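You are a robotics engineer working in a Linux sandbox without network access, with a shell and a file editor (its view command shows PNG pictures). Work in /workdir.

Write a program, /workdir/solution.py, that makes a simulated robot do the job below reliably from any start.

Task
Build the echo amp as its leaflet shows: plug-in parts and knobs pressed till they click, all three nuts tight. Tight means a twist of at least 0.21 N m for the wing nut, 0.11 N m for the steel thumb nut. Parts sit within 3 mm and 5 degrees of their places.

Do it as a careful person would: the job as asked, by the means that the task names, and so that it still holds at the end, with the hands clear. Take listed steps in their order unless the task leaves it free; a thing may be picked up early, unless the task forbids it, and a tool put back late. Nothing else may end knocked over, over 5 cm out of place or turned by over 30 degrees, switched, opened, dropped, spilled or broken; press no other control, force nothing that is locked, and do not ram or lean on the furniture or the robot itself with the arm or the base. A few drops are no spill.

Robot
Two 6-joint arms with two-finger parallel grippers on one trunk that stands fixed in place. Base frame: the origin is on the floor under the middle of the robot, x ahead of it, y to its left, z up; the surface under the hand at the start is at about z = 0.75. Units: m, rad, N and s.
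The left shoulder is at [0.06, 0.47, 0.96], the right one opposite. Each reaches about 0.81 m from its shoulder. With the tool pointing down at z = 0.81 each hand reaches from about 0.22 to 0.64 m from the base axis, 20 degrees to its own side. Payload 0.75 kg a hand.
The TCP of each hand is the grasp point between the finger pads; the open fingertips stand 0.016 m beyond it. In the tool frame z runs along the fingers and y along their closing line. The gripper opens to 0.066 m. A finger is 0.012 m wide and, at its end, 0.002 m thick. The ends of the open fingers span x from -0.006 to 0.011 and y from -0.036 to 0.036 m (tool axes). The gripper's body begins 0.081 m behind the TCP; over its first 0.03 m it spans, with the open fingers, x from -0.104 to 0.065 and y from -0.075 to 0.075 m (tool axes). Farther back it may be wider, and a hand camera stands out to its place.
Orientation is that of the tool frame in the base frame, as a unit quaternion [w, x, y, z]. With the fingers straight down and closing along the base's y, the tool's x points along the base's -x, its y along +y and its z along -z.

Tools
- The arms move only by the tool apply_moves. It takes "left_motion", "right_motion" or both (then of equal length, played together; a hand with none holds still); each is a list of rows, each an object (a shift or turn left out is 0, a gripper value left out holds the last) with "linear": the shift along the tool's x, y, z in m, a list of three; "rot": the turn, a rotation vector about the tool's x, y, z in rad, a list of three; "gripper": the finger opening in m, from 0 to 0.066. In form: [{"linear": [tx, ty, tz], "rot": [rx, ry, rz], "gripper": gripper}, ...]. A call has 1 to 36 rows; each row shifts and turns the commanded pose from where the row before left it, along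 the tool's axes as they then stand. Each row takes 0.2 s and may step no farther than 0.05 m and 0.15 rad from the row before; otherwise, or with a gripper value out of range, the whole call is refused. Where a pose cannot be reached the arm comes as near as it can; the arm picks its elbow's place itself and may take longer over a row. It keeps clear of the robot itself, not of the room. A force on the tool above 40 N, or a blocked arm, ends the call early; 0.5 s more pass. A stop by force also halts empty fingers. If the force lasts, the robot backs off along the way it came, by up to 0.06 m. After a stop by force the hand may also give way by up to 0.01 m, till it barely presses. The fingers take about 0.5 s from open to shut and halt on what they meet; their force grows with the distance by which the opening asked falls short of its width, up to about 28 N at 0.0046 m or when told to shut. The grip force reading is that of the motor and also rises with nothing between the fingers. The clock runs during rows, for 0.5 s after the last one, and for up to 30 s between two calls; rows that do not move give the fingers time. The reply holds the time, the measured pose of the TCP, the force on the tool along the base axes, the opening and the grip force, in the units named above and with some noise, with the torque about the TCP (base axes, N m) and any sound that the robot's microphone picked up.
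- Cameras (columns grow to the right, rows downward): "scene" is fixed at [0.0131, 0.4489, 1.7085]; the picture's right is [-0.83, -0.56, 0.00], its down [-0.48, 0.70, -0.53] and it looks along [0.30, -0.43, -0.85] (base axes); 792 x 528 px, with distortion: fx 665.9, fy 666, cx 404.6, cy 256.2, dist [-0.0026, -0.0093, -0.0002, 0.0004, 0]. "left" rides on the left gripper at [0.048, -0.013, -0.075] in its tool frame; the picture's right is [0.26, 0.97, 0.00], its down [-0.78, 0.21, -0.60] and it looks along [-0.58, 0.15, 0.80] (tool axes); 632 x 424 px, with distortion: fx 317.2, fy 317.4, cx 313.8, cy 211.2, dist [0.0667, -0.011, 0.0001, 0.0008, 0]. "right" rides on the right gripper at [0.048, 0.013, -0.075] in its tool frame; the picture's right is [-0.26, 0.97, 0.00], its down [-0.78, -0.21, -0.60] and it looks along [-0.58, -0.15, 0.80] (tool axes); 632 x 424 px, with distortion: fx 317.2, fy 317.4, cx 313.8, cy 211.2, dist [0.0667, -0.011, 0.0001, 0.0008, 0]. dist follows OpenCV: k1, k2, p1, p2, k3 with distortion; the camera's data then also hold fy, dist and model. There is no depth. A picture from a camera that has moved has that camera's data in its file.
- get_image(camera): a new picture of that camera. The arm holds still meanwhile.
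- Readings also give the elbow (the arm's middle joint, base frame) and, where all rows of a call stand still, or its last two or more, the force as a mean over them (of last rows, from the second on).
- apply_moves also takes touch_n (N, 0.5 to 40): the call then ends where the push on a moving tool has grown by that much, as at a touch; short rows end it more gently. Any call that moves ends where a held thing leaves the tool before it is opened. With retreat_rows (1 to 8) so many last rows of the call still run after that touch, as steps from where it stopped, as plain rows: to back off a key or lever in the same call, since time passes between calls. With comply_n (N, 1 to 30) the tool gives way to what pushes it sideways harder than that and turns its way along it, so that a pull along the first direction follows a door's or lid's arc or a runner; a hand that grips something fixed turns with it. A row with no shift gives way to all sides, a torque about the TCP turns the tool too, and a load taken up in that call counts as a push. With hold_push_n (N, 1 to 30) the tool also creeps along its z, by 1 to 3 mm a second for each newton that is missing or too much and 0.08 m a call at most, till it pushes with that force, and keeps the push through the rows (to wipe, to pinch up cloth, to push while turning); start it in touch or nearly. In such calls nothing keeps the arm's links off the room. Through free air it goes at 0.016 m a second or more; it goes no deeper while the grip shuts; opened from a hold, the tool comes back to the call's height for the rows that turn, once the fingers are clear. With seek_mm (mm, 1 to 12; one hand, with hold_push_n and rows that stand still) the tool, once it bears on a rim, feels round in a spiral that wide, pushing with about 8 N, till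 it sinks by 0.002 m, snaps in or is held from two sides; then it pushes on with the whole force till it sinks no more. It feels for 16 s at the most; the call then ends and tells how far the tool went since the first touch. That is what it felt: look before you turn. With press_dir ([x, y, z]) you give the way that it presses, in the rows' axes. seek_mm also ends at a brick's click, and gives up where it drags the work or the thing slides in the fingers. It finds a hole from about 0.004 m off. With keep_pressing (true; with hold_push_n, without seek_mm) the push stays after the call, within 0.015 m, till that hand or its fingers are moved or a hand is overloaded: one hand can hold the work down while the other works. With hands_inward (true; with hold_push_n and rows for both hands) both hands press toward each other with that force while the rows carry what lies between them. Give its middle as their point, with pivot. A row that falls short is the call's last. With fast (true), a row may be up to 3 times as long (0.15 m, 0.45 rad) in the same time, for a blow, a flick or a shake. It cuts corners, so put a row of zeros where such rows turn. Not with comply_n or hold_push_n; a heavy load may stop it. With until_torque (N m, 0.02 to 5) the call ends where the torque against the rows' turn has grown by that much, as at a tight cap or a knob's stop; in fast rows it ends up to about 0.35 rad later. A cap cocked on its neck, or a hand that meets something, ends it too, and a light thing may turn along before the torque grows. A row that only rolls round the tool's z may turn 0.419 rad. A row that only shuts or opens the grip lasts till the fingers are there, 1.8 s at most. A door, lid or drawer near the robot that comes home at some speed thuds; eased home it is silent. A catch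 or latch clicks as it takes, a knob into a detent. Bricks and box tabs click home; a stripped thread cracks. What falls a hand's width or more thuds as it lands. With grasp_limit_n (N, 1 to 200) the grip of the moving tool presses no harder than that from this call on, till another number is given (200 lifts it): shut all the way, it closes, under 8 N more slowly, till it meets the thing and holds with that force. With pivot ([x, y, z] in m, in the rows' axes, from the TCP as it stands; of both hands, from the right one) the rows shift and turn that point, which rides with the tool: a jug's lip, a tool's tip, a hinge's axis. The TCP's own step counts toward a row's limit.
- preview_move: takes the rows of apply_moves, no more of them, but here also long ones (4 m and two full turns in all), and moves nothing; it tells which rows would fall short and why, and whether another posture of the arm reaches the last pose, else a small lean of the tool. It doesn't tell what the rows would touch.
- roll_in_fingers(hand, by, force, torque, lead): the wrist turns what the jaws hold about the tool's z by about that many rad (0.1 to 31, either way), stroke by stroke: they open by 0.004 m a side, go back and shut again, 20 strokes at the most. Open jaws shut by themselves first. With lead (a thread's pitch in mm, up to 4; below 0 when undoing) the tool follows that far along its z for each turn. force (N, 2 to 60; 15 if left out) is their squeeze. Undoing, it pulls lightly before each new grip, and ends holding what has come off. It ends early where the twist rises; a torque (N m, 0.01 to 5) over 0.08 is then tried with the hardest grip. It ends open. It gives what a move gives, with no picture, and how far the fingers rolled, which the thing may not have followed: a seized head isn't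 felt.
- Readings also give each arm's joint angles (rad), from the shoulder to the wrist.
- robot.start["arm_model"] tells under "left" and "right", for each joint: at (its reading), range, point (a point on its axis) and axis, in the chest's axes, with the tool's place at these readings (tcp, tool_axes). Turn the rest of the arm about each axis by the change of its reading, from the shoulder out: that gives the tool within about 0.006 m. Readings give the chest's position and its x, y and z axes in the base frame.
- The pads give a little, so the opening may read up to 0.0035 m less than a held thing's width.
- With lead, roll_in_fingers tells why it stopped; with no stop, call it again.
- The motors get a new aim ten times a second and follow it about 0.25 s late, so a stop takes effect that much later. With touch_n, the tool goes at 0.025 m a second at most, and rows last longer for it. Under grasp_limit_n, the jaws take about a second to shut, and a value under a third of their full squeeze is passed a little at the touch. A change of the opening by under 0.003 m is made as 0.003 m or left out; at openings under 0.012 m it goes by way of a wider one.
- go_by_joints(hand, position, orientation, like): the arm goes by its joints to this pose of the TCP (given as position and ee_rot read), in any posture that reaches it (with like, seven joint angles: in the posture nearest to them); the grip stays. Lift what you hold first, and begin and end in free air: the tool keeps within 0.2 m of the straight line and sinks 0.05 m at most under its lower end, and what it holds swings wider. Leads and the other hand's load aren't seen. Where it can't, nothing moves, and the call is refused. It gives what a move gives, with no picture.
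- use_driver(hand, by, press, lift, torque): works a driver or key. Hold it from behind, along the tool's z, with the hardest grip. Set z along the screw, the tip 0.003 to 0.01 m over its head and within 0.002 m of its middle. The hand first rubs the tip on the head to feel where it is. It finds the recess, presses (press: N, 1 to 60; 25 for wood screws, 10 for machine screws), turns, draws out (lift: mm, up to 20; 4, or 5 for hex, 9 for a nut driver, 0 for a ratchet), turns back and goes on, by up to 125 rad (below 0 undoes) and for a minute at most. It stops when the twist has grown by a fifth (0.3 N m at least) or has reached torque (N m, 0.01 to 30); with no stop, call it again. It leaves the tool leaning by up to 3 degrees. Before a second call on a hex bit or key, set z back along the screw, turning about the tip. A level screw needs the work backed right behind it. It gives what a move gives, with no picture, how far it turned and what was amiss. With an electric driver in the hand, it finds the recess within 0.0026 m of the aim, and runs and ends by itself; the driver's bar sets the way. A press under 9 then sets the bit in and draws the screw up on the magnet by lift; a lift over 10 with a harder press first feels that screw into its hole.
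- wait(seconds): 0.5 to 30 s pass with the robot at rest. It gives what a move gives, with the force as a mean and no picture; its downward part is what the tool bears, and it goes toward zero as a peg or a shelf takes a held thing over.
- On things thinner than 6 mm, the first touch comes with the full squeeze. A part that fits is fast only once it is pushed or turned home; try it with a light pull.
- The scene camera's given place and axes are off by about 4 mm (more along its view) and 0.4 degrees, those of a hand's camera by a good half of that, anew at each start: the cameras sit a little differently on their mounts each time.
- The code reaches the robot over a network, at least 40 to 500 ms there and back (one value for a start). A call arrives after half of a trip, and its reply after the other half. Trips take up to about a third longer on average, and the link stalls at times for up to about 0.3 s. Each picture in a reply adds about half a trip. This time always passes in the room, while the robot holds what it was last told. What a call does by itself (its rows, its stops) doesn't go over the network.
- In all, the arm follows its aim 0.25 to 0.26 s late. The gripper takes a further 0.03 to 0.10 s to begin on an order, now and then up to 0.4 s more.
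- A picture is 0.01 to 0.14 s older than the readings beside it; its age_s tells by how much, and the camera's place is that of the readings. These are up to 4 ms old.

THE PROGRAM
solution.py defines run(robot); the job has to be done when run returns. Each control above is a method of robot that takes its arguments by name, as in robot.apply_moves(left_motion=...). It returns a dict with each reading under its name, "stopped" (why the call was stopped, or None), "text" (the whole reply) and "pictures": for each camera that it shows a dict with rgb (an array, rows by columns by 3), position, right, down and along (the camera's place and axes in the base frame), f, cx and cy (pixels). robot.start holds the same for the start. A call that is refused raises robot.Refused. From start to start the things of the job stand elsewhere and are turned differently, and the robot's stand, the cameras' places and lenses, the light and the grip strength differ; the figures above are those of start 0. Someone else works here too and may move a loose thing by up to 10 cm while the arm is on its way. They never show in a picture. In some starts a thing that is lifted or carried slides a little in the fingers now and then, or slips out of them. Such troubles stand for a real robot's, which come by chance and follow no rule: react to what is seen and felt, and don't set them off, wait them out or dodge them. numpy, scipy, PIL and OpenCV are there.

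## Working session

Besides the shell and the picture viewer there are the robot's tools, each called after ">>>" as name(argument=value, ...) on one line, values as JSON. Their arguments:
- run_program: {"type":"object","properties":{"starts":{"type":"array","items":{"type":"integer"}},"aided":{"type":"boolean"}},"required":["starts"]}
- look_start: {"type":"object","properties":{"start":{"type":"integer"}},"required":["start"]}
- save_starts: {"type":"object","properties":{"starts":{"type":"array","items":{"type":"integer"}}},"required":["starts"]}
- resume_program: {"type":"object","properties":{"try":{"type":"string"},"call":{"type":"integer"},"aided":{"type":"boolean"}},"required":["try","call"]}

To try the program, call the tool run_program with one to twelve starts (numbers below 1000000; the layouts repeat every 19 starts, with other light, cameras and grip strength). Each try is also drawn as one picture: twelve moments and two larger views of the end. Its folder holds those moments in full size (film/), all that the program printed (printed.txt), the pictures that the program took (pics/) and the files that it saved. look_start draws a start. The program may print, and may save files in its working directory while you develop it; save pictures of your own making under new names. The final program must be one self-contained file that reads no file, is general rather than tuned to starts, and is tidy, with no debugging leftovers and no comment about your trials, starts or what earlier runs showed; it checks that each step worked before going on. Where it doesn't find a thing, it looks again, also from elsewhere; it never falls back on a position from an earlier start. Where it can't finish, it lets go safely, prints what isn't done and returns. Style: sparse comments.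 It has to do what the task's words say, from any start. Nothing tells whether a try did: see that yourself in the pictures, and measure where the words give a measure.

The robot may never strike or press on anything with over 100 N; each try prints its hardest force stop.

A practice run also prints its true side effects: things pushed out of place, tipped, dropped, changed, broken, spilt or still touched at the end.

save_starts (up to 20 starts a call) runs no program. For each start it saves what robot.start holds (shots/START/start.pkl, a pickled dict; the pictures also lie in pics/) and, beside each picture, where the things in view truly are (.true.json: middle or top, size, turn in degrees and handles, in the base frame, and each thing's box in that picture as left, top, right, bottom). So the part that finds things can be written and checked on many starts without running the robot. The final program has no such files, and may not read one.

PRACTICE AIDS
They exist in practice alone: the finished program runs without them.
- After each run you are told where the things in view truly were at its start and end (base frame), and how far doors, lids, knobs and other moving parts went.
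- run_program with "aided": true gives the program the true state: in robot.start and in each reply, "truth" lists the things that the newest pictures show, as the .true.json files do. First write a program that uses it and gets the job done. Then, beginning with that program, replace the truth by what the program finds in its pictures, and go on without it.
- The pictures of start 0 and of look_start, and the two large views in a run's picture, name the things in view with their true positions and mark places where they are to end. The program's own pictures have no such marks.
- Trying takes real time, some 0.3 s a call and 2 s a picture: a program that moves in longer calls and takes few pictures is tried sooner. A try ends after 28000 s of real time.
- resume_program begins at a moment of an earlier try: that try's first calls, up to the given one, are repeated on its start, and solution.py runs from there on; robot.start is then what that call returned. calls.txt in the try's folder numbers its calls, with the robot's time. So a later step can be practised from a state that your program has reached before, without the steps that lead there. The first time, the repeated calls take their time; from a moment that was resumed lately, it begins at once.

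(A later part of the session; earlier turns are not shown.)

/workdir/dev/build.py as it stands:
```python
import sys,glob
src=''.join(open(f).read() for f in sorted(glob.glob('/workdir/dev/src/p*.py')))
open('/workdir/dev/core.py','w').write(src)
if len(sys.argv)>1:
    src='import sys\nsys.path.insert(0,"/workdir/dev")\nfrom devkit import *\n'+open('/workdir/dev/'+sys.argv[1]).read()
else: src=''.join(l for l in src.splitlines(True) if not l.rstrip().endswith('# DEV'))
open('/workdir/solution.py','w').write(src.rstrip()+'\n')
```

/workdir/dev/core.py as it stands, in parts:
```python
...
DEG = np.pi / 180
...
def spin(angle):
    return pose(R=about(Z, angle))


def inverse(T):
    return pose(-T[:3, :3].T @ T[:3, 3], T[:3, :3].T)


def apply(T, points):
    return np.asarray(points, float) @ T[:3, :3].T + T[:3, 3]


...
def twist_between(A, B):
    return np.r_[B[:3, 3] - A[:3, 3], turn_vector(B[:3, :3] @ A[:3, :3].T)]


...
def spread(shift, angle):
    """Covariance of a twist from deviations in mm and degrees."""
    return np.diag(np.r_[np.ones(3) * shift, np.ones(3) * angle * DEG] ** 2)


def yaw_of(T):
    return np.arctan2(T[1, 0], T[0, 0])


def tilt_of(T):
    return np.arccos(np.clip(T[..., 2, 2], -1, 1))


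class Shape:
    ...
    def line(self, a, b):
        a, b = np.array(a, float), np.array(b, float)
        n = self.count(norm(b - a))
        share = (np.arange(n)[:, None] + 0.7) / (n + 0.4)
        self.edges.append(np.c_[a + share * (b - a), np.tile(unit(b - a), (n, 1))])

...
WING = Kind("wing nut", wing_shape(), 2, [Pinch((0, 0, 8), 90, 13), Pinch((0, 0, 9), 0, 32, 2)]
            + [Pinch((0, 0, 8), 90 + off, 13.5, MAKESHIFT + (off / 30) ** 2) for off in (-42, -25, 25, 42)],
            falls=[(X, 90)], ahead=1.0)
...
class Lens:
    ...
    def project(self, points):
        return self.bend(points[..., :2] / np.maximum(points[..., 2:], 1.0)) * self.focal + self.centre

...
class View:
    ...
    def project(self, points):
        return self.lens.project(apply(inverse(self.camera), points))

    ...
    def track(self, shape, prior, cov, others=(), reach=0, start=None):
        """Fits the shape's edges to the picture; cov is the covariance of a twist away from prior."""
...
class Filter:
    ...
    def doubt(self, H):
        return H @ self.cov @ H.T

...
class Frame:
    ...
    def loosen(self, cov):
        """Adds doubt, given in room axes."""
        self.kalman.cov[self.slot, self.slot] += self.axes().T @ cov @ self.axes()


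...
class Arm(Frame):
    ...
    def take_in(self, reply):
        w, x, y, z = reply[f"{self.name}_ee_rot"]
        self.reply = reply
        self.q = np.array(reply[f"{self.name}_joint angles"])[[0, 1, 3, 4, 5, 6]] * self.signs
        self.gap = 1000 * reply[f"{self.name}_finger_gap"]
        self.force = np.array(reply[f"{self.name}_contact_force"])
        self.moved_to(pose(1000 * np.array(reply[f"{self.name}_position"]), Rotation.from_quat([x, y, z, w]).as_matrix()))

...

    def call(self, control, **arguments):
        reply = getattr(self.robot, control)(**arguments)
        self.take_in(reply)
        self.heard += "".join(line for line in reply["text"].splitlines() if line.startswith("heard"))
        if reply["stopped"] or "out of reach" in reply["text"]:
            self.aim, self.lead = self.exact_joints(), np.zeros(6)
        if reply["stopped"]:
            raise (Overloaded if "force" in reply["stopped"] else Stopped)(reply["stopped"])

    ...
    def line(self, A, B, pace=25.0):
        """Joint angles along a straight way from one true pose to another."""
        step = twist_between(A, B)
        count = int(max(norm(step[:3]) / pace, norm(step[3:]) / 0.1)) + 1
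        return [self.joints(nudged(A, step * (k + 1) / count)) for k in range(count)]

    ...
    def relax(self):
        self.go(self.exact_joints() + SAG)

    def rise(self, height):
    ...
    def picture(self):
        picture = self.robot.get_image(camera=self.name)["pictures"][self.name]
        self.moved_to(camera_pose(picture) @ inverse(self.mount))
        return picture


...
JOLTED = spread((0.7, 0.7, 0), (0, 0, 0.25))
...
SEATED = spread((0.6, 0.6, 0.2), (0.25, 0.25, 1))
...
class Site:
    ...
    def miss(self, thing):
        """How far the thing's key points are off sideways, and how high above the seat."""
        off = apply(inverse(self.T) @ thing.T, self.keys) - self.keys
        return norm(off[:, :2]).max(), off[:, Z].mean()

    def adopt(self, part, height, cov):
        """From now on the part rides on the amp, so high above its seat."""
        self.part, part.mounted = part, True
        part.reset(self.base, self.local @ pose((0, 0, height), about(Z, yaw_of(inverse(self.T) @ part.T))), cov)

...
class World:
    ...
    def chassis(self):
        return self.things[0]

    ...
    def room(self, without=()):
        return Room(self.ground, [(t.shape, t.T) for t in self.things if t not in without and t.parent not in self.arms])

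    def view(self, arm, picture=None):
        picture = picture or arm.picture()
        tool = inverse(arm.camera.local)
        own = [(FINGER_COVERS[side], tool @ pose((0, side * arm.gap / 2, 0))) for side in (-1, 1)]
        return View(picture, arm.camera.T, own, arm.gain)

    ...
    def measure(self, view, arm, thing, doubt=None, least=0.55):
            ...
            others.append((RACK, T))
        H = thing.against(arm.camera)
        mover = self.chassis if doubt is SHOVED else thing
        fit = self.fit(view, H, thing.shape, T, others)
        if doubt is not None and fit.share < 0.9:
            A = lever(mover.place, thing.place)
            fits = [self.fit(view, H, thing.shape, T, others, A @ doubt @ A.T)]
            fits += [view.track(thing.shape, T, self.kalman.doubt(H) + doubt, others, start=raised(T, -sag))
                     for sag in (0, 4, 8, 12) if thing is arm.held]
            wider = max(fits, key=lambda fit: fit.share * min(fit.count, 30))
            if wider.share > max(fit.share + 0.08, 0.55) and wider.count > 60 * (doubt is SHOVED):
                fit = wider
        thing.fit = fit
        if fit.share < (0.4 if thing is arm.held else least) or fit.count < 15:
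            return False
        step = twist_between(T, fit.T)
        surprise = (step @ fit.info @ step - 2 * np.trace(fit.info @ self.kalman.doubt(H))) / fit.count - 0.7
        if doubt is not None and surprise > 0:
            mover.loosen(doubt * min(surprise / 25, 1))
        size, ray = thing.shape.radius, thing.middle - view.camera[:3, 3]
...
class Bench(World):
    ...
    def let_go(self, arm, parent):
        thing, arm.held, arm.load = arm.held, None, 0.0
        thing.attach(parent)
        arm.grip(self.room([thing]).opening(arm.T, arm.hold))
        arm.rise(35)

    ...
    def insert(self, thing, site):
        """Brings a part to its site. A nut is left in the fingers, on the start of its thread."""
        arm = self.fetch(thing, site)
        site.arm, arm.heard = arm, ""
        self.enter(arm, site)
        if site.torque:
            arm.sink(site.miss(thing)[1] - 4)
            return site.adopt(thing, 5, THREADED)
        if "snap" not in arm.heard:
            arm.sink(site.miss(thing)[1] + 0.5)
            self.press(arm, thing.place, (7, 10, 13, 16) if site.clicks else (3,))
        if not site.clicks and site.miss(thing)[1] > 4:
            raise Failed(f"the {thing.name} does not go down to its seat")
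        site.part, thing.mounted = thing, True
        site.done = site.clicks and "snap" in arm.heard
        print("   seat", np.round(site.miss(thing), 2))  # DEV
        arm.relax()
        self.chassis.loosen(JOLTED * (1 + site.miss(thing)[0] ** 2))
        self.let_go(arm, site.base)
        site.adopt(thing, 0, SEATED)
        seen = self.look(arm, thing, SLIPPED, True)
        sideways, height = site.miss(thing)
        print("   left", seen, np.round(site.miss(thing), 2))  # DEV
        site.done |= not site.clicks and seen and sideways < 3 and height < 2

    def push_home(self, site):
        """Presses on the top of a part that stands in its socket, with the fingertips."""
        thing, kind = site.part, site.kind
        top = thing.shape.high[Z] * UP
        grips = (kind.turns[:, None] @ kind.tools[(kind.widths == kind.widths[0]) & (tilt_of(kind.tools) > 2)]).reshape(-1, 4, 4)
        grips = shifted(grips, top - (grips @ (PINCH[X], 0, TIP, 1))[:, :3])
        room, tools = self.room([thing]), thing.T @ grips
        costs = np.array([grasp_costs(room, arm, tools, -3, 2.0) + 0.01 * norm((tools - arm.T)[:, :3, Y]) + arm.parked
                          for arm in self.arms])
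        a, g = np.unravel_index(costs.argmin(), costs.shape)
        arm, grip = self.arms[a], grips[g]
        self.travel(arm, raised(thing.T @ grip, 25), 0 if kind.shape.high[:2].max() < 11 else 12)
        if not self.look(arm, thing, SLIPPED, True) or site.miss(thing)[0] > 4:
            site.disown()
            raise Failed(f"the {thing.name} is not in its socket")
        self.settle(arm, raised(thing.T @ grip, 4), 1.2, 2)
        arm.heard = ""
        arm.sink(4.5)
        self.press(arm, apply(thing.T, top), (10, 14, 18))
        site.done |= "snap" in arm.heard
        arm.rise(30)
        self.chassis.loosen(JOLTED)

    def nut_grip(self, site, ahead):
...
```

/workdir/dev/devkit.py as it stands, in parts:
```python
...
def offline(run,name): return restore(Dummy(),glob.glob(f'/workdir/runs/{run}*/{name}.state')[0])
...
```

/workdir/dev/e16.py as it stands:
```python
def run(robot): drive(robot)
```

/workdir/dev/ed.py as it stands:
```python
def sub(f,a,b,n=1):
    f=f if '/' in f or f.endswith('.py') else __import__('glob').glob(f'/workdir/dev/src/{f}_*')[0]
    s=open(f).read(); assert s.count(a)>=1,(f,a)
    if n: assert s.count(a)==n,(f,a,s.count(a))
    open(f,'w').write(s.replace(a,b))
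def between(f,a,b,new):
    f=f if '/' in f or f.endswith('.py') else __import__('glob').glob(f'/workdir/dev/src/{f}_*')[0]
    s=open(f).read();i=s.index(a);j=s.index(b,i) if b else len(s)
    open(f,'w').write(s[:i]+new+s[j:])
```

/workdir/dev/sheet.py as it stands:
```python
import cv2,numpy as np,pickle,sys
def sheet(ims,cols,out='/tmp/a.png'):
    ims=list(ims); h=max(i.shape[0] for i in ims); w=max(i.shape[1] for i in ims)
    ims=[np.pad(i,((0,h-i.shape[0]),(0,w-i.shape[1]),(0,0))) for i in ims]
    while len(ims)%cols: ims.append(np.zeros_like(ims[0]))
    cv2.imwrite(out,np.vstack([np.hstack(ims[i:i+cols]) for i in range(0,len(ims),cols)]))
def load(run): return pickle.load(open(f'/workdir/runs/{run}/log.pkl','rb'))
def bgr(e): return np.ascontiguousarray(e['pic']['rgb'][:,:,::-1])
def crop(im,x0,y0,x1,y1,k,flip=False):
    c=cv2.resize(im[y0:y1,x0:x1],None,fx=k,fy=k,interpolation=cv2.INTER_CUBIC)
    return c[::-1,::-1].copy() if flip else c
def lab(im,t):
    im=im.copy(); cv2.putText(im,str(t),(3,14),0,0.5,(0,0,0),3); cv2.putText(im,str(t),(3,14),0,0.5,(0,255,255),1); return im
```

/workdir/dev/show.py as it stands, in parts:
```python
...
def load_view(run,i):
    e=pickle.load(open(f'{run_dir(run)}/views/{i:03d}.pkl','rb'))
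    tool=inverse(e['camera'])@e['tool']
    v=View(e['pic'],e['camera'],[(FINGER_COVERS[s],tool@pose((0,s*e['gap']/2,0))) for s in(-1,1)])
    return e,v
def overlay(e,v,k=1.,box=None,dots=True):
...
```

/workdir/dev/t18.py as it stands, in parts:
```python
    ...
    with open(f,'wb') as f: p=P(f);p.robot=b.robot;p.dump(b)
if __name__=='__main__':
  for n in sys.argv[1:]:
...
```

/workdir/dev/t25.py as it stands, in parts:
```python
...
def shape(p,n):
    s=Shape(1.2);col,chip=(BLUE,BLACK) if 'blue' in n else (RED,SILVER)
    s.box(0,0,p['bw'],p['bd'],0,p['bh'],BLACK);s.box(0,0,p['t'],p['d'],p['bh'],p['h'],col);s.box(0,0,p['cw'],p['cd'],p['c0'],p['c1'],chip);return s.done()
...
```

View /tmp/a.png

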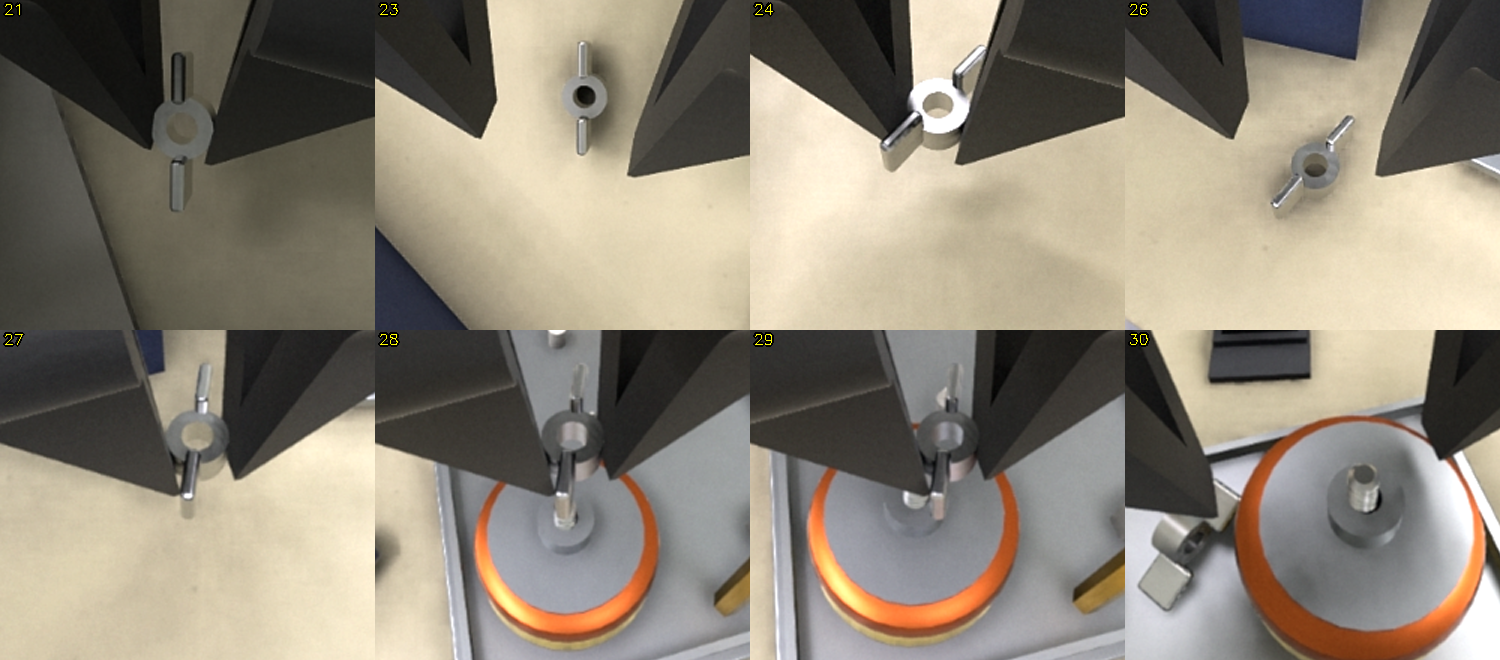

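```bash
cd /workdir/dev; cat src/p3_vision.py
```

```text
# ---------------------------------------------------------------- seeing

# Stresses differences of hue over those of brightness, which shadows make too.
HUES = np.float32(np.eye(3) - 0.67 * np.outer(unit(BENCH[:3]), unit(BENCH[:3])))


def shade(rgb):
    """Two hues and the brightness of colours, as logarithms against the table's."""
    logs = np.log((np.asarray(rgb, np.float32)[..., :3] + 14) / (np.float32(BENCH[:3]) + 14))
    return logs @ np.float32([[1, 0, 1 / 3], [-1, -1, 1 / 3], [0, 1, 1 / 3]])


def strangeness(shades):
    """From 0 for bare table, lit or in shadow, to 1 for anything else."""
    light = np.maximum(shades[..., 2] - 0.15, 0) / 0.08 + np.maximum(-0.55 - shades[..., 2], 0) / 0.2
    return 1 - np.exp(-(((shades[..., 0] / 0.04) ** 2 + (shades[..., 1] / 0.06) ** 2) ** 2 + light ** 2))


def likeness(shades, colour):
    """How well shades of a picture pass for a colour."""
    colour = np.asarray(colour, np.float32)
    own, mirrors = shade(colour), colour[..., 3] > 0
    hue = np.where(mirrors, 0.16, 0.13 + 0.3 * np.hypot(own[..., 0], own[..., 1]))
    off = shades - own
    light = np.where(mirrors, np.where(off[..., 2] > 0, 0.2, 1.1), 0.65)
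    return np.exp(-(off[..., 0] ** 2 + off[..., 1] ** 2) / hue ** 2 - (off[..., 2] / light) ** 2)


def pixel_grid(columns, rows):
    return np.stack(np.meshgrid(columns, rows), -1).astype(np.float32)


class Lens:
    def __init__(self, picture):
        self.focal = np.array([picture["f"], picture.get("fy", picture["f"])], float)
        self.centre = np.array([picture["cx"], picture["cy"]], float)
        self.dist = np.array(picture.get("dist", np.zeros(5)), float)
        self.size = np.array(picture["rgb"].shape[1::-1])

    def bend(self, n):
        k1, k2, p1, p2, k3 = self.dist
        x, y = n[..., 0], n[..., 1]
        r2 = np.minimum(x * x + y * y, 3.0)
        gain = 1 + r2 * (k1 + r2 * (k2 + r2 * k3))
        return np.stack([x * gain + 2 * p1 * x * y + p2 * (r2 + 2 * x * x),
                         y * gain + 2 * p2 * x * y + p1 * (r2 + 2 * y * y)], -1)

    def project(self, points):
        return self.bend(points[..., :2] / np.maximum(points[..., 2:], 1.0)) * self.focal + self.centre

    def rays(self, pixels):
        target = (np.asarray(pixels, float) - self.centre) / self.focal
        n = target
        for _ in range(4):
            n = n + target - self.bend(n)
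        return unit(np.concatenate([n, np.ones_like(n[..., :1])], -1))

    def inside(self, pixels, margin=2):
        return ((pixels > margin) & (pixels < self.size - 1 - margin)).all(-1)


def sample(image, pixels):
    pixels = np.asarray(pixels, np.float32)
    return cv2.remap(image, pixels[..., 0], pixels[..., 1], cv2.INTER_LINEAR, borderMode=cv2.BORDER_CONSTANT)


class Fit:
    """A pose found in a picture, with what the picture alone tells about it."""

    def __init__(self, T, info=None, pull=None, share=0.0, count=0):
        self.T, self.share, self.count = T, share, count
        self.info = np.zeros((6, 6)) if info is None else info
        self.pull = np.zeros(6) if pull is None else pull


class View:
    """A picture, the pose of its camera and the bodies (shape, pose) of the hand that took it."""

    def __init__(self, picture, camera, own=(), gain=None):
        self.lens, self.camera, self.own = Lens(picture), camera, list(own)
        self.rgb = np.ascontiguousarray(picture["rgb"], np.uint8)
        self.gain = self.balance(gain)
        self.slopes = [cv2.Scharr(self.rgb, cv2.CV_16S, dx, 1 - dx) for dx in (1, 0)]

    def balance(self, usual):
        """The gains that give the table its known colour. They stay near the camera's usual ones, if those are known."""
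        pixels = pixel_grid(*(np.arange(4, size, 8) for size in self.lens.size))
        x, y, _ = self.on_level(pixels, TABLE_Z).T
        colours = self.rgb[4::8, 4::8][((x > TABLE_EDGE) & (x < 560) & (y > -540) & (y < 430)).T]
        gain, tolerances = (np.ones(3, np.float32), (0.16, 0.08, 0.04)) if usual is None else (usual, (0.045, 0.03))
        for tolerance in tolerances:
            shades = shade(colours * gain)
            bare = (norm(shades[:, :2]) < tolerance) & (shades[:, 2] > -0.6)
            if bare.sum() > 200:
                gain = gain * np.float32(BENCH[:3] / np.median(colours[bare] * gain, axis=0))
        return gain

    def shades(self, pixels):
        return shade(sample(self.rgb, pixels) * self.gain)

    def project(self, points):
        return self.lens.project(apply(inverse(self.camera), points))

    def rays(self, pixels):
        return self.lens.rays(pixels) @ self.camera[:3, :3].T

    def on_level(self, pixels, z):
        rays, eye = self.rays(pixels), self.camera[:3, 3]
        return eye + rays * (z - eye[2]) / np.minimum(rays[..., 2:], -1e-3)

    def shows(self, point, radius=0.0):
        local = apply(inverse(self.camera), point)
        return local[Z] > 20 and self.lens.inside(self.lens.project(local), -radius * self.lens.focal[0] / local[Z])

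    def hand_bodies(self):
        return [(shape, self.camera @ T) for shape, T in self.own]

    def cover(self, bodies):
        """Marks the pixels that these bodies or the hand cover."""
        mask = np.zeros(self.lens.size[::-1], np.uint8)
        for shape, T in list(bodies) + self.hand_bodies():
            for hull in shape.hulls if self.shows(apply(T, shape.middle), 1.7 * shape.radius) else ():
                cv2.fillConvexPoly(mask, cv2.convexHull(self.project(apply(T, hull)).round().astype(np.int32)), 1)
        return mask

    def render(self, rays, bodies):
        """Along each ray: the distance, the index of the body (-1 for the table) and its colour."""
        eye = self.camera[:3, 3]
        depth, index = np.full(len(rays), 1e5), np.full(len(rays), -1)
        colour = np.tile(np.array(BENCH, float), (len(rays), 1))
        for k, (shape, T) in enumerate(bodies):
            offset = apply(T, shape.middle) - eye
            near = np.nonzero(offset @ offset - (rays @ offset) ** 2 < shape.radius ** 2)[0]
            if len(near):
                i, t, solid, normal = shape.cast(apply(inverse(T), eye), rays[near] @ T[:3, :3])
                front = t < depth[near[i]]
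                i = near[i[front]]
                depth[i], index[i], colour[i] = t[front], k, shape.colours[solid[front]]
                colour[i, :3] *= np.where(colour[i, 3] < 0, 0.9, 0.76 + 0.24 * normal[front] @ T[2, :3])[:, None]
        return depth, index, colour

    def normals(self, points, tangents):
        pixels = self.project(points)
        step = self.project(points + 0.1 * tangents) - pixels
        return pixels, unit(step[:, ::-1] * (1, -1)), 10 * norm(step)

    def edges(self, shape, T, others, most=700):
        """The shape's visible edge points with the step in colour that is expected across them."""
        eye = self.camera[:3, 3]
        local, tangents = shape.outline(apply(inverse(T), eye))
        points = apply(T, local)
        pixels, normals, scale = self.normals(points, tangents @ T[:3, :3].T)
        lot = np.arange(len(points)) * 0.6180339887 % 1
        ahead = (points - eye) @ self.camera[:3, 2] > 20
        keep = np.nonzero(ahead & self.lens.inside(pixels) & (lot < scale * shape.step / 2.5))[0]
        bodies = [(shape, T)] + list(others) + self.hand_bodies()
        depth = self.render(unit(points[keep] - eye), bodies)[0]
        keep = keep[depth > norm(points[keep] - eye) - 0.6]
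        keep = keep[np.argsort(lot[keep])[:most]]
        sides = pixels[keep] + normals[keep] * np.array([1.0, -1.0])[:, None, None]
        depth, index, colour = self.render(self.rays(sides.reshape(-1, 2)), bodies)
        depth, index, colour = depth.reshape(2, -1), index.reshape(2, -1), colour.reshape(2, -1, 4)
        step = colour[0, :, :3] - colour[1, :, :3]
        floor = (index < 0).any(0) & (self.on_level(pixels[keep], TABLE_Z)[:, X] < TABLE_EDGE)
        vague = floor | (colour[..., 3].max(0) > 0) | ((index > len(others)).any(0) & (norm(step) < 110))
        hidden = ((index > 0) & (depth < norm(points[keep] - eye) - 2)).any(0)
        good = (norm(step) > 8) & ~hidden
        sure = np.where(vague | (norm(step) < 45), 0, norm(step) / (norm(step @ HUES) ** 2 + 1))[:, None] * (step @ HUES)
        self.kept = keep[good]  # DEV
        return local[keep[good]], tangents[keep[good]], sure[good]

    def response(self, pixels, normals, sure):
        """Strength of the expected edge at pixels (edges by places by 2)."""
        slope = sum(sample(s, pixels) * n[:, None, None] for s, n in zip(self.slopes, normals.T.astype(np.float32)))
        slope *= self.gain / 32
        hues = slope @ HUES
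        size, hue_size = (np.sqrt(np.einsum("npc,npc->np", s, s)) for s in (slope, hues))
        signed = np.einsum("npc,nc->np", hues, sure.astype(np.float32))
        return np.where(sure.any(1)[:, None], np.maximum(1.4 * signed - 0.4 * hue_size * norm(sure)[:, None], 0), size)

    def best_shift(self, pixels, normals, sure, reach):
        """The shift in the picture, within reach pixels, under which the edges match best."""
        pick = np.arange(0, len(pixels), max(1, len(pixels) // 110))
        pixels, normals, sure = pixels[pick], normals[pick], sure[pick]
        steps = np.arange(-reach, reach + 0.1, 1.5 if reach < 25 else 2.0)
        shifts = np.stack(np.meshgrid(steps, steps), -1).reshape(-1, 2)
        shifts = shifts[norm(shifts) <= reach]
        spots = pixels[:, None] + shifts
        strength = self.response(spots, normals, sure)
        across = self.response(spots, normals[:, ::-1] * (1, -1), 0 * sure)
        strength = np.maximum(strength - 0.6 * across, 0)
        score = (strength / (strength + 8)).mean(0) * (1 - 0.1 * (norm(shifts) / reach) ** 2)
        return shifts[score.argmax()], score.max()

    def jacobian(self, points, origin):
        """How pixels move under a twist about origin."""
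        local = apply(inverse(self.camera), points)
        n = local[:, :2] / local[:, 2:]
        axes = self.camera[:3, :3].T
        scale = self.lens.focal * (1 + 2 * self.lens.dist[0] * (n ** 2).sum(1, keepdims=True)) / local[:, 2:]
        by_shift = (axes[:2] - n[..., None] * axes[2]) * scale[..., None]
        return np.concatenate([by_shift, np.cross((points - origin)[:, None], by_shift)], 2)

    def track(self, shape, prior, cov, others=(), reach=0, start=None):
        """Fits the shape's edges to the picture; cov is the covariance of a twist away from prior."""
        T = prior if start is None else start
        stiffness = np.linalg.inv(cov + spread(0.01, 0.005))
        fit = Fit(T)
        for radius in ([0] if reach else []) + ([8.0] if reach > 12 and shape.radius > 50 else []) + [4.0, 2.5, 1.6]:
            if radius != 1.6:
                local, tangents, sure = self.edges(shape, T, others, 700 if radius == 2.5 else 300)
            if len(local) < 8:
                return Fit(T)
            points = apply(T, local)
            pixels, normals, _ = self.normals(points, tangents @ T[:3, :3].T)
            J = self.jacobian(points, T[:3, 3])
            away = twist_between(prior, T)
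            if not radius:
                shift, _ = self.best_shift(pixels, normals, sure, reach)
                J = J.reshape(-1, 6) / np.sqrt(len(local))
                want = np.tile(shift, len(local)) / np.sqrt(len(local))
                T = nudged(T, np.linalg.solve(J.T @ J + stiffness, J.T @ want - stiffness @ away))
                continue
            J = np.einsum("nc,ncj->nj", normals, J)
            offsets = np.arange(-radius - 0.5, radius + 0.6, 0.5)
            strength = self.response(pixels[:, None] + offsets[:, None] * normals[:, None], normals, sure)
            left, mid, right = strength[:, :-2], strength[:, 1:-1], strength[:, 2:]
            peaks = np.where((mid >= left) & (mid > right), mid / (mid + 8), 0)
            places = offsets[1:-1] + 0.25 * (right - left) / np.maximum(2 * mid - left - right, 1e-3)
            twist, rows = np.zeros(6), np.arange(len(local))
            for width in np.linspace(radius, 0.35 * radius, 5):
                miss = places - (J @ twist)[:, None]
                merit = peaks ** 2 / (1 + (miss / width) ** 2) ** 2
                best = merit.argmax(1)
                weight, found = 2 * merit[rows, best], np.where(peaks[rows, best] > 0, places[rows, best], 0)
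                info, pull = J.T @ (J * weight[:, None]), J.T @ (weight * found)
                twist = np.linalg.solve(info + stiffness, pull - stiffness @ away)
            T = nudged(T, twist)
            matched = (np.abs(found - J @ twist) < 1.0) & (peaks[rows, best] > 0.3)
            share = np.average(matched, weights=np.where(sure.any(1), 1, 0.4))
            fit = Fit(T, info, pull - info @ twist, share, int(matched.sum()))
            fit.debug = (self.kept, pixels + normals * found[:, None], normals, weight, matched)  # DEV
        return fit
```

```bash
cd /workdir/dev; cat > t42.py <<'E'
from show import *
run='064_start206'
e0,v0=load_view(run,27)
T0=[T for n,T,p in e0['things'] if n=='wing nut'][0];L=inverse(e0['camera'])@T0
ims=[]
for i in (27,28,29):
    e,v=load_view(run,i)
    T=[T for n,T,p in e['things'] if n=='wing nut'][0]
    for P in (e['camera']@L,T):
        e['things']=[('wing nut',P,None)]
        f=v.track(WING.shape,P,spread(.3,.5),[]);print(i,f.share,f.count,twist_between(e['camera']@L,P).round(2))
        c=v.project(apply(P,WING.shape.middle)[None])[0]
        x,y=(283,125) if not ims else (x,y)
        if not ims: x,y=c.round().astype(int)
        ims.append(lab(overlay(e,v,4,(x-55,y-65,x+55,y+65)),i))
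sheet(ims[0::2]+ims[1::2],3)
E
python3 t42.py
```

```text
27 0.5342465753424658 39 [0. 0. 0. 0. 0. 0.]
27 0.5342465753424658 39 [ 0.  0.  0. -0.  0. -0.]
28 0.5416666666666667 39 [0. 0. 0. 0. 0. 0.]
28 0.654545454545455 36 [-6.02 -0.24 -1.15  0.03  0.08 -0.02]
29 0.48000000000000015 36 [0. 0. 0. 0. 0. 0.]
29 0.6052631578947368 23 [-6.65  1.01 -0.84 -0.04  0.07 -0.01]
```

View /tmp/a.png

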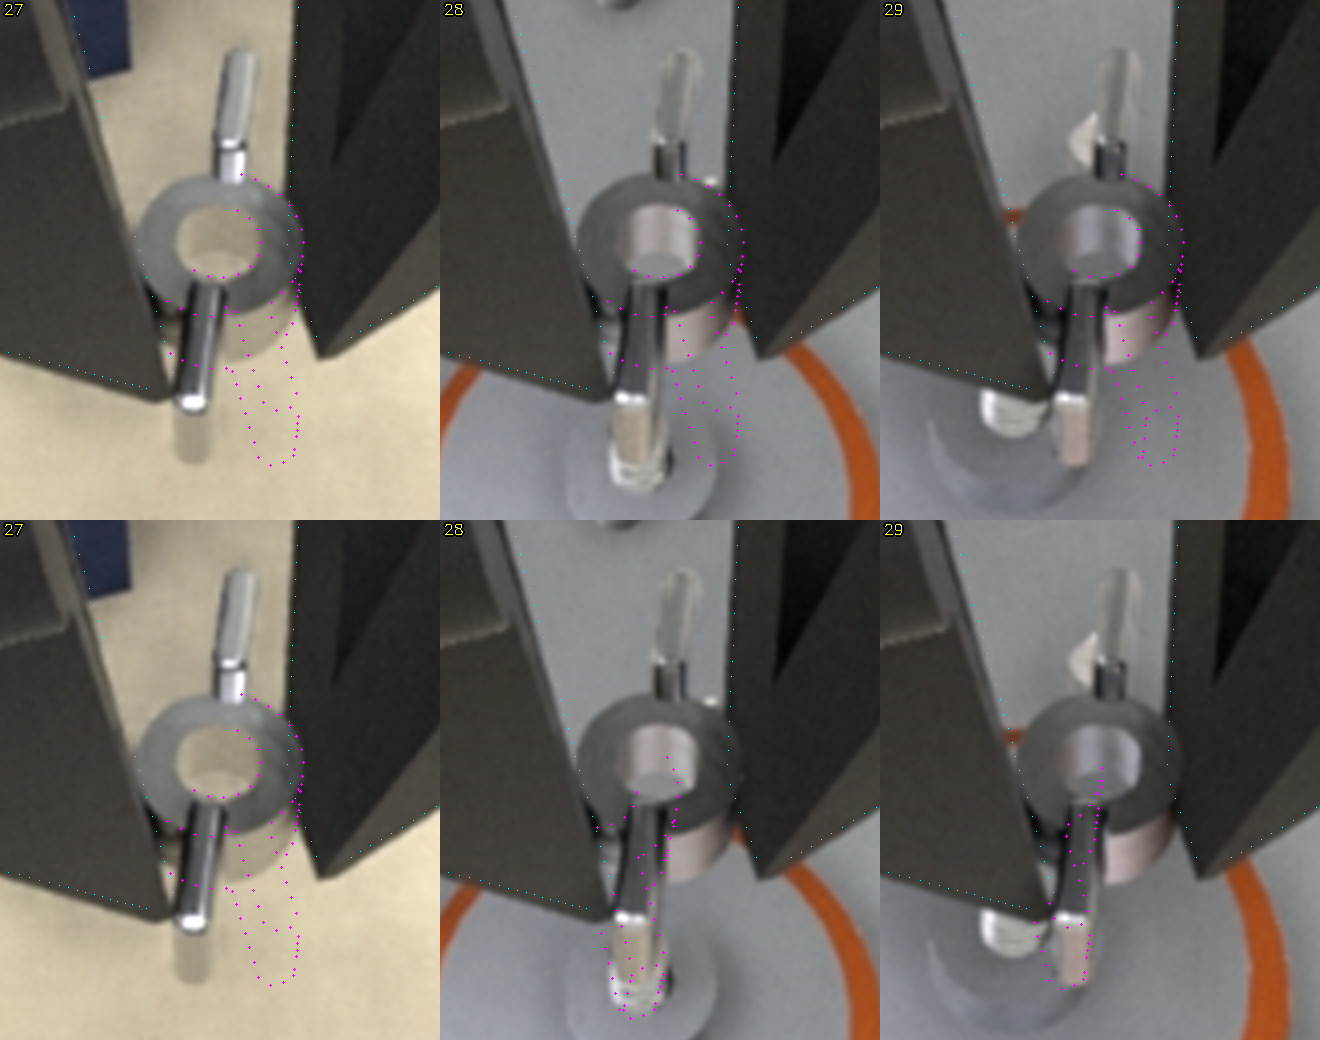

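```bash
cd /workdir/dev; cat t18.py; ls /tmp/all*.state 2>/dev/null | wc -l; cat > t43.py <<'E'
from devkit import *
L={}
for d in sorted(glob.glob('/workdir/runs/0[56]*_start*')):
    s=int(d.split('start')[1])
    if os.path.exists(d+'/s1_0.state') and int(d.split('/')[-1][:3])>=55: L[s%19]=os.path.basename(d)
if __name__=='__main__':
  ims=[]
  for l in sorted(L):
    b=offline(L[l],'s1_0')
    m=b.room().maps[0][110:620,200:1560];g=b.ground[110:620,200:1560]
    im=np.zeros(m.shape+(3,),np.uint8);im[...,1]=np.clip((m-750)*3+70*(m>750),0,255);im[...,2]=np.clip((g-750)*4+120*(g>750),0,255);im[...,0]=60*(g<750)
    im=cv2.resize(im[::-1,::-1],None,fx=.36,fy=.36,interpolation=cv2.INTER_AREA);cv2.putText(im,str(l),(3,20),0,.6,(255,0,255),2);im[-1]=im[:,-1]=255
    ims.append(im)
  ims+=[0*im]*(-len(ims)%3)
  cv2.imwrite('/tmp/a.png',np.vstack([np.hstack(ims[k:k+3]) for k in range(0,len(ims),3)]));print(L)
E
python3 t43.py
```

```text
from t11 import *
from sheet import sheet,lab
def draw(b,room=None,extra=()):
    m=(room or b.room()).maps[0];im=np.full(m.shape+(3,),255,np.uint8);im[m<750]=170
    k=m>750;im[k]=cv2.applyColorMap(np.clip((m[k]-750)*2.5+20,0,255).astype(np.uint8),cv2.COLORMAP_JET)[:,0]
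    for pts in extra: cv2.polylines(im,[(pts[:,:2]-Room.CORNER)[:,::-1].round().astype(np.int32)],True,(0,0,0),2)
    return cv2.resize(im[100:700,150:1600][::-1,::-1],None,fx=.4,fy=.4,interpolation=cv2.INTER_AREA)
def dump(b,f):
    for t in b.things: t.fit=None
    with open(f,'wb') as f: p=P(f);p.robot=b.robot;p.dump(b)
if __name__=='__main__':
  for n in sys.argv[1:]:
    b,shots,truth=prep(n);t0=time.time();b.take_stock(shots)
    print('\n  ',n,chk(b,truth,[CHASSIS,*KIT]),len(b.things),round(time.time()-t0));dump(b,f'/tmp/all{n}.state')
14
{3: '060_start136', 4: '059_start118', 5: '055_start62', 6: '060_start139', 7: '055_start64', 9: '060_start142', 12: '064_start202', 14: '064_start204', 16: '064_start206', 18: '064_start208', 0: '064_start209', 1: '057_start77', 2: '059_start135', 8: '059_start122', 10: '064_start200', 11: '064_start201', 13: '064_start203', 15: '064_start205', 17: '064_start207'}
```

View /tmp/a.png

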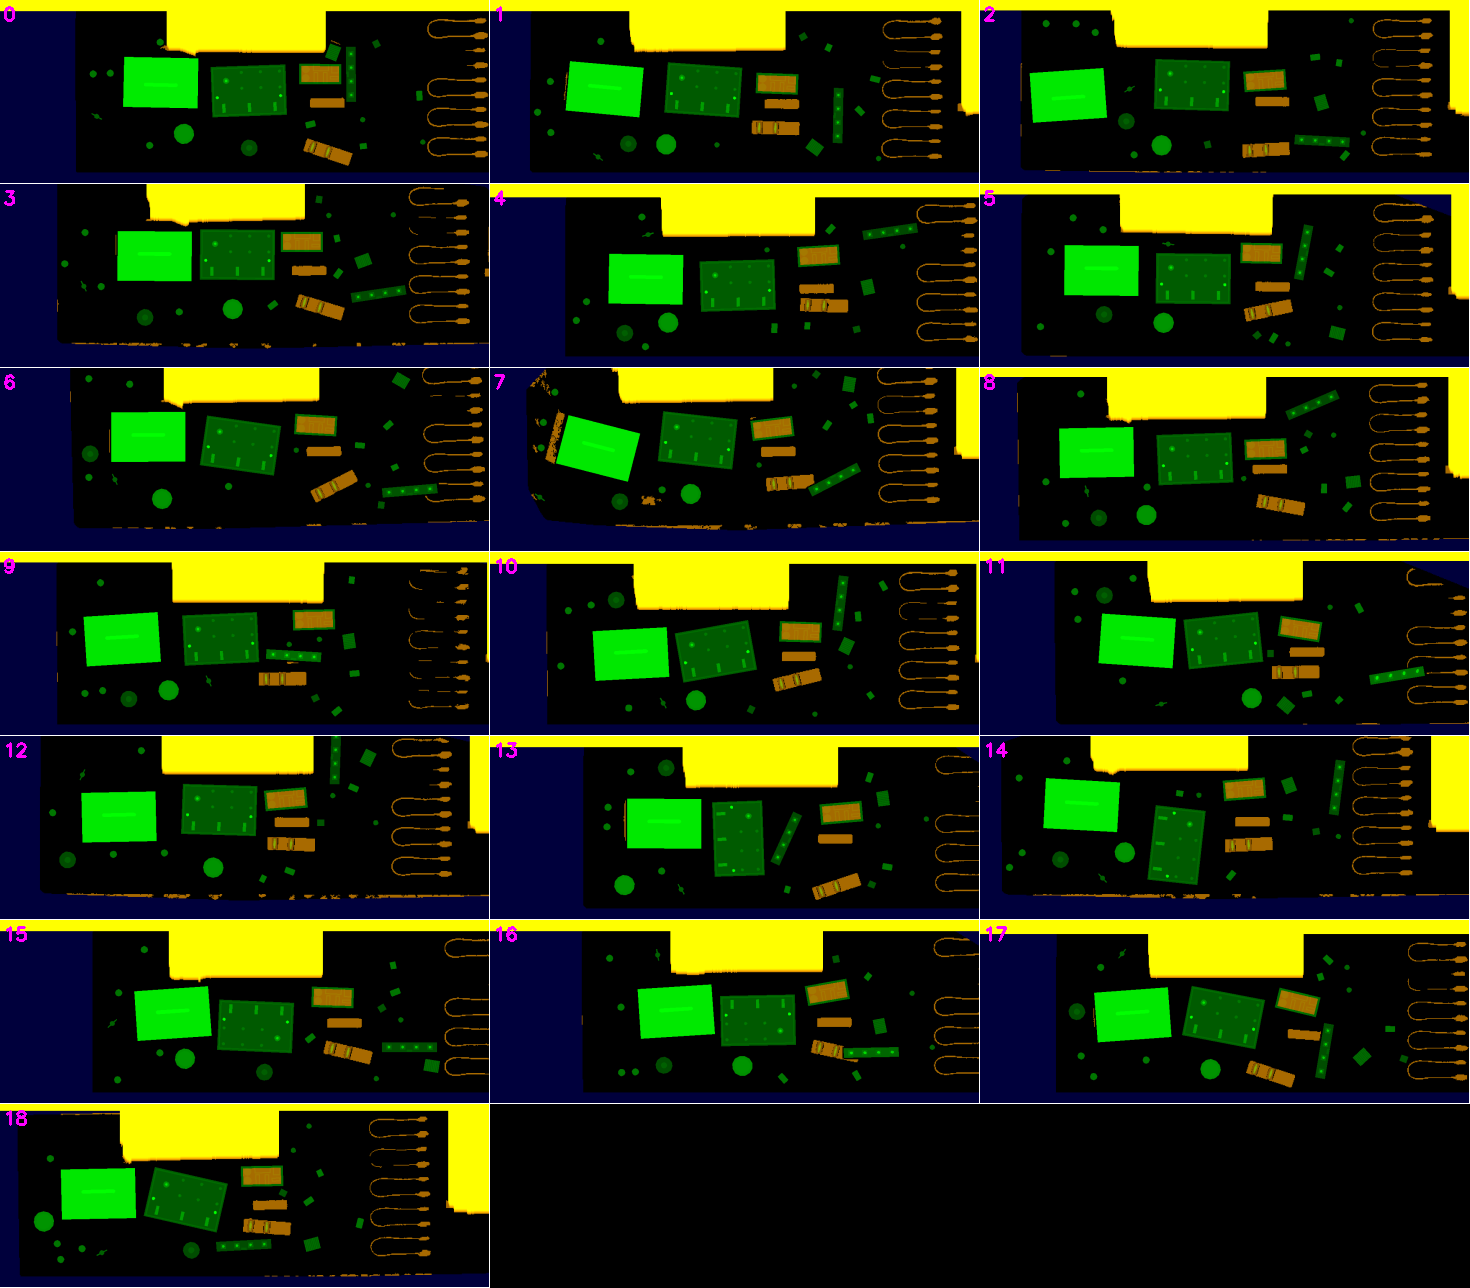

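```bash
cd /workdir/dev; cat > _p.py <<'E'
from ed import *
sub('p8',"""                     for sag in (0, 4, 8, 12) if thing is arm.held]
""","""                     for sag in (0, 4, 8, 12) if thing is arm.held]
            fits += [view.track(thing.shape, T @ spin(turn * DEG), self.kalman.doubt(H) + doubt, others)
                     for turn in range(-75, 91, 15) if thing.kind is WING]
""")
sub('p9',"""        site.part, thing.mounted = thing, True
        site.done = site.clicks and "snap" in arm.heard
""","""        site.part, thing.mounted = thing, True
""")
sub('p9',"""        arm.relax()
        self.chassis.loosen(JOLTED * (1 + site.miss(thing)[0] ** 2))
        self.let_go(arm, site.base)
        site.adopt(thing, 0, SEATED)
""","""        site.done = site.clicks and "snap" in arm.heard
        arm.relax()
        self.chassis.loosen(JOLTED * (1 + site.miss(thing)[0] ** 2))
        self.let_go(arm, site.base)
        site.adopt(thing, 0, SEATED)
""")
sub('p9',"""        site.done |= not site.clicks and seen and sideways < 3 and height < 2
""","""        site.done = "snap" in arm.heard if site.clicks else seen and sideways < 3 and height < 2
""")
sub('p9',"""        grips = (kind.turns[:, None] @ kind.tools[(kind.widths == kind.widths[0]) & (tilt_of(kind.tools) > 2)]).reshape(-1, 4, 4)
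""","""        lengthwise = (kind.widths == kind.widths[kind.fines == 0].max()) & (tilt_of(kind.tools) > 2)
        grips = (kind.turns[:, None] @ kind.tools[lengthwise]).reshape(-1, 4, 4)
""")
sub('p9',"""        site.done |= "snap" in arm.heard
        arm.rise(30)
""","""        arm.rise(30)
        site.done |= "snap" in arm.heard
""")
sub('p5',"""        self.take_in(reply)
        self.heard += "".join(line for line in reply["text"].splitlines() if line.startswith("heard"))
""","""        self.take_in(reply)
        self.listen(reply)
""")
sub('p5',"""    def call(self, control, **arguments):
""","""    def listen(self, reply):
        self.heard += "".join(line for line in reply["text"].splitlines() if line.startswith("heard"))

    def call(self, control, **arguments):
""")
sub('p5',"""        picture = self.robot.get_image(camera=self.name)["pictures"][self.name]
""","""        reply = self.robot.get_image(camera=self.name)
        picture = reply["pictures"][self.name]
        self.listen(reply)
""")
E
python3 _p.py; python3 build.py e16.py; cat > t44.py <<'E'
# synthetic layouts, dry runs
from t23 import *
from t43 import L
import copy,contextlib
def table(b):
    g=b.ground;xs=np.arange(g.shape[0])+100;ys=np.arange(g.shape[1])-900
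    row=g[610-100+ (40 if (g[510,700:1200]>800).sum()<300 else 0)]
    k=np.nonzero((row>800)&(ys>-400)&(ys<500))[0];yc=(ys[k[0]]+ys[k[-1]])/2
    col=g[:,int(yc+900)];x=xs[np.nonzero((col>770)&(xs>500))[0][0]]
    return np.array([50*round((x-565)/50),50*round((yc-TY)/50),0.]),x,yc
TY=0
def donors():
    D={}
    for l in L:
        b=offline(L[l],'s1_0');D[l]=(table(b),[(t.kind.name,t.T.copy()) for t in b.things])
    return D
if __name__=='__main__':
    for l,(t,th) in sorted(donors().items()): print(l,t,len(th),(th[0][1][:2,3]-t[0][:2]).round())
E
python3 t44.py
```

```text
0 (array([0., 0., 0.]), 575, -24.5) 20 [467. -32.]
1 (array([ 0., 50.,  0.]), 577, 52.5) 20 [469.  17.]
2 (array([ 0., 50.,  0.]), 587, 71.5) 20 [483.  20.]
3 (array([50., 50.,  0.]), 615, 27.5) 20 [473. -50.]
4 (array([  0., -50.,   0.]), 575, -30.5) 20 [438.  21.]
5 (array([ 0., 50.,  0.]), 581, 58.5) 20 [457.  17.]
6 (array([50.,  0.,  0.]), 625, -11.5) 20 [454.  -8.]
7 (array([ 50., 100.,   0.]), 625, 86.5) 20 [469. -17.]
8 (array([  0., 100.,   0.]), 577, 83.5) 20 [467. -38.]
9 (array([  0., -50.,   0.]), 579, -29.5) 20 [478.  96.]
10 (array([ 0., 50.,  0.]), 559, 42.5) 20 [443. -18.]
11 (array([  0., -50.,   0.]), 581, -25.5) 19 [473.  33.]
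12 (array([50.,  0.,  0.]), 613, -0.5) 20 [464.  50.]
13 (array([   0., -100.,    0.]), 577, -95.5) 20 [434.  69.]
14 (array([ 50., 150.,   0.]), 623, 129.5) 20 [366. -37.]
15 (array([0., 0., 0.]), 559, -23.5) 20 [424. -50.]
16 (array([  0., -50.,   0.]), 575, -53.5) 20 [441. -35.]
17 (array([0., 0., 0.]), 559, -24.5) 20 [449. -17.]
18 (array([  0., 100.,   0.]), 565, 103.5) 20 [453.  44.]
```

```bash
cd /workdir/dev; cat > t44.py <<'E'
# synthetic layouts, dry runs
from t23 import *
from t43 import L
import copy,contextlib
def table(b):
    g=b.ground;xs=np.arange(g.shape[0])+100;ys=np.arange(g.shape[1])-900
    yl=ys[(g[400]>=750)&(ys<760)].max();x=xs[(g[:,1000]>=750)&(xs>160)].min()
    return np.array([50*round((x-245)/50),50*round((yl-490)/50),0.]),x,yl
def donors():
    D={}
    for l in L:
        b=offline(L[l],'s1_0');D[l]=(table(b),[(t.kind.name,t.T.copy()) for t in b.things])
    return D
if __name__=='__main__':
    for l,(t,th) in sorted(donors().items()):
        f=lambda n:[f'{(T[:2,3]-t[0][:2]).round()} {yaw_of(T)/DEG:.0f}' for k,T in th if k==n][0]
        print(l,t,f('chassis'),f('hood'),f('main board'),f('blue module'),f('red module'))
E
python3 t44.py
```

```text
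0 (array([  0., -50.,   0.]), 241, 450) [467.  18.] -88 [490. 263.] 89 [ 514. -180.] -90 [ 311. -158.] 71 [ 297. -201.] 71
1 (array([ 0., 50.,  0.]), 241, 546) [469.  17.] -94 [472. 291.] -95 [ 487. -188.] -92 [ 365. -138.] 88 [ 364. -183.] 88
2 (array([ 0., 50.,  0.]), 241, 546) [483.  20.] -92 [454. 364.] 94 [ 495. -182.] -86 [ 300. -140.] 94 [ 303. -185.] 94
3 (array([0., 0., 0.]), 267, 500) [523.  -0.] -90 [519. 230.] -90 [ 559. -179.] -90 [ 391. -186.] 73 [ 378. -229.] 73
4 (array([  0., -50.,   0.]), 241, 450) [438.  21.] -88 [455. 276.] -91 [ 520. -203.] -86 [ 384. -173.] 88 [ 382. -218.] 87
5 (array([ 0., 50.,  0.]), 241, 544) [457.  17.] -91 [479. 272.] -91 [ 527. -172.] -91 [ 359. -146.] 102 [ 369. -191.] 102
6 (array([ 50., -50.,   0.]), 273, 460) [454.  42.] -98 [478. 298.] -90 [ 511. -167.] -93 [ 321. -179.] 117 [ 342. -219.] 118
7 (array([50., 50.,  0.]), 273, 556) [469.  33.] -96 [446. 309.] -104 [ 502. -175.] -83 [ 347. -179.] 95 [ 351. -223.] 94
8 (array([ 0., 50.,  0.]), 241, 554) [467.  12.] -88 [484. 285.] -89 [ 494. -184.] -88 [ 347. -182.] 79 [ 339. -226.] 79
9 (array([0., 0., 0.]), 241, 502) [478.  46.] -87 [477. 320.] -86 [ 531. -213.] -89 [367. -80.] 91 [ 368. -125.] 90
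10 (array([0., 0., 0.]), 241, 502) [443.  32.] -80 [436. 268.] -87 [ 497. -203.] -92 [ 354. -150.] 104 [ 364. -193.] 104
11 (array([  0., -50.,   0.]), 241, 452) [473.  33.] -84 [472. 273.] -94 [ 506. -179.] -99 [ 385. -121.] 91 [ 386. -166.] 91
12 (array([ 0., 50.,  0.]), 267, 548) [514.   0.] -92 [494. 279.] -89 [ 544. -185.] -85 [ 421. -153.] 88 [ 420. -199.] 87
13 (array([   0., -100.,    0.]), 241, 400) [434.  69.] -178 [476. 276.] -90 [ 506. -217.] -85 [ 288. -160.] 108 [ 302. -203.] 108
14 (array([  0., 100.,   0.]), 269, 600) [416.  13.] 174 [527. 277.] -93 [ 572. -175.] -85 [ 415. -142.] 93 [ 418. -187.] 92
15 (array([   0., -100.,    0.]), 241, 402) [424.  50.] 87 [460. 279.] -86 [ 504. -164.] -92 [ 362. -163.] 77 [ 352. -207.] 76
16 (array([   0., -100.,    0.]), 241, 404) [441.  15.] 91 [465. 242.] -86 [ 518. -178.] -80 [ 365. -156.] 79 [ 355. -200.] 78
17 (array([  0., -50.,   0.]), 241, 448) [449.  33.] -101 [456. 285.] -86 [ 490. -173.] -104 [306. -55.] 72 [292. -98.] 72
18 (array([  0., 100.,   0.]), 241, 608) [453.  44.] -103 [470. 286.] -89 [ 519. -168.] -89 [ 381. -136.] 85 [ 378. -181.] 85
```

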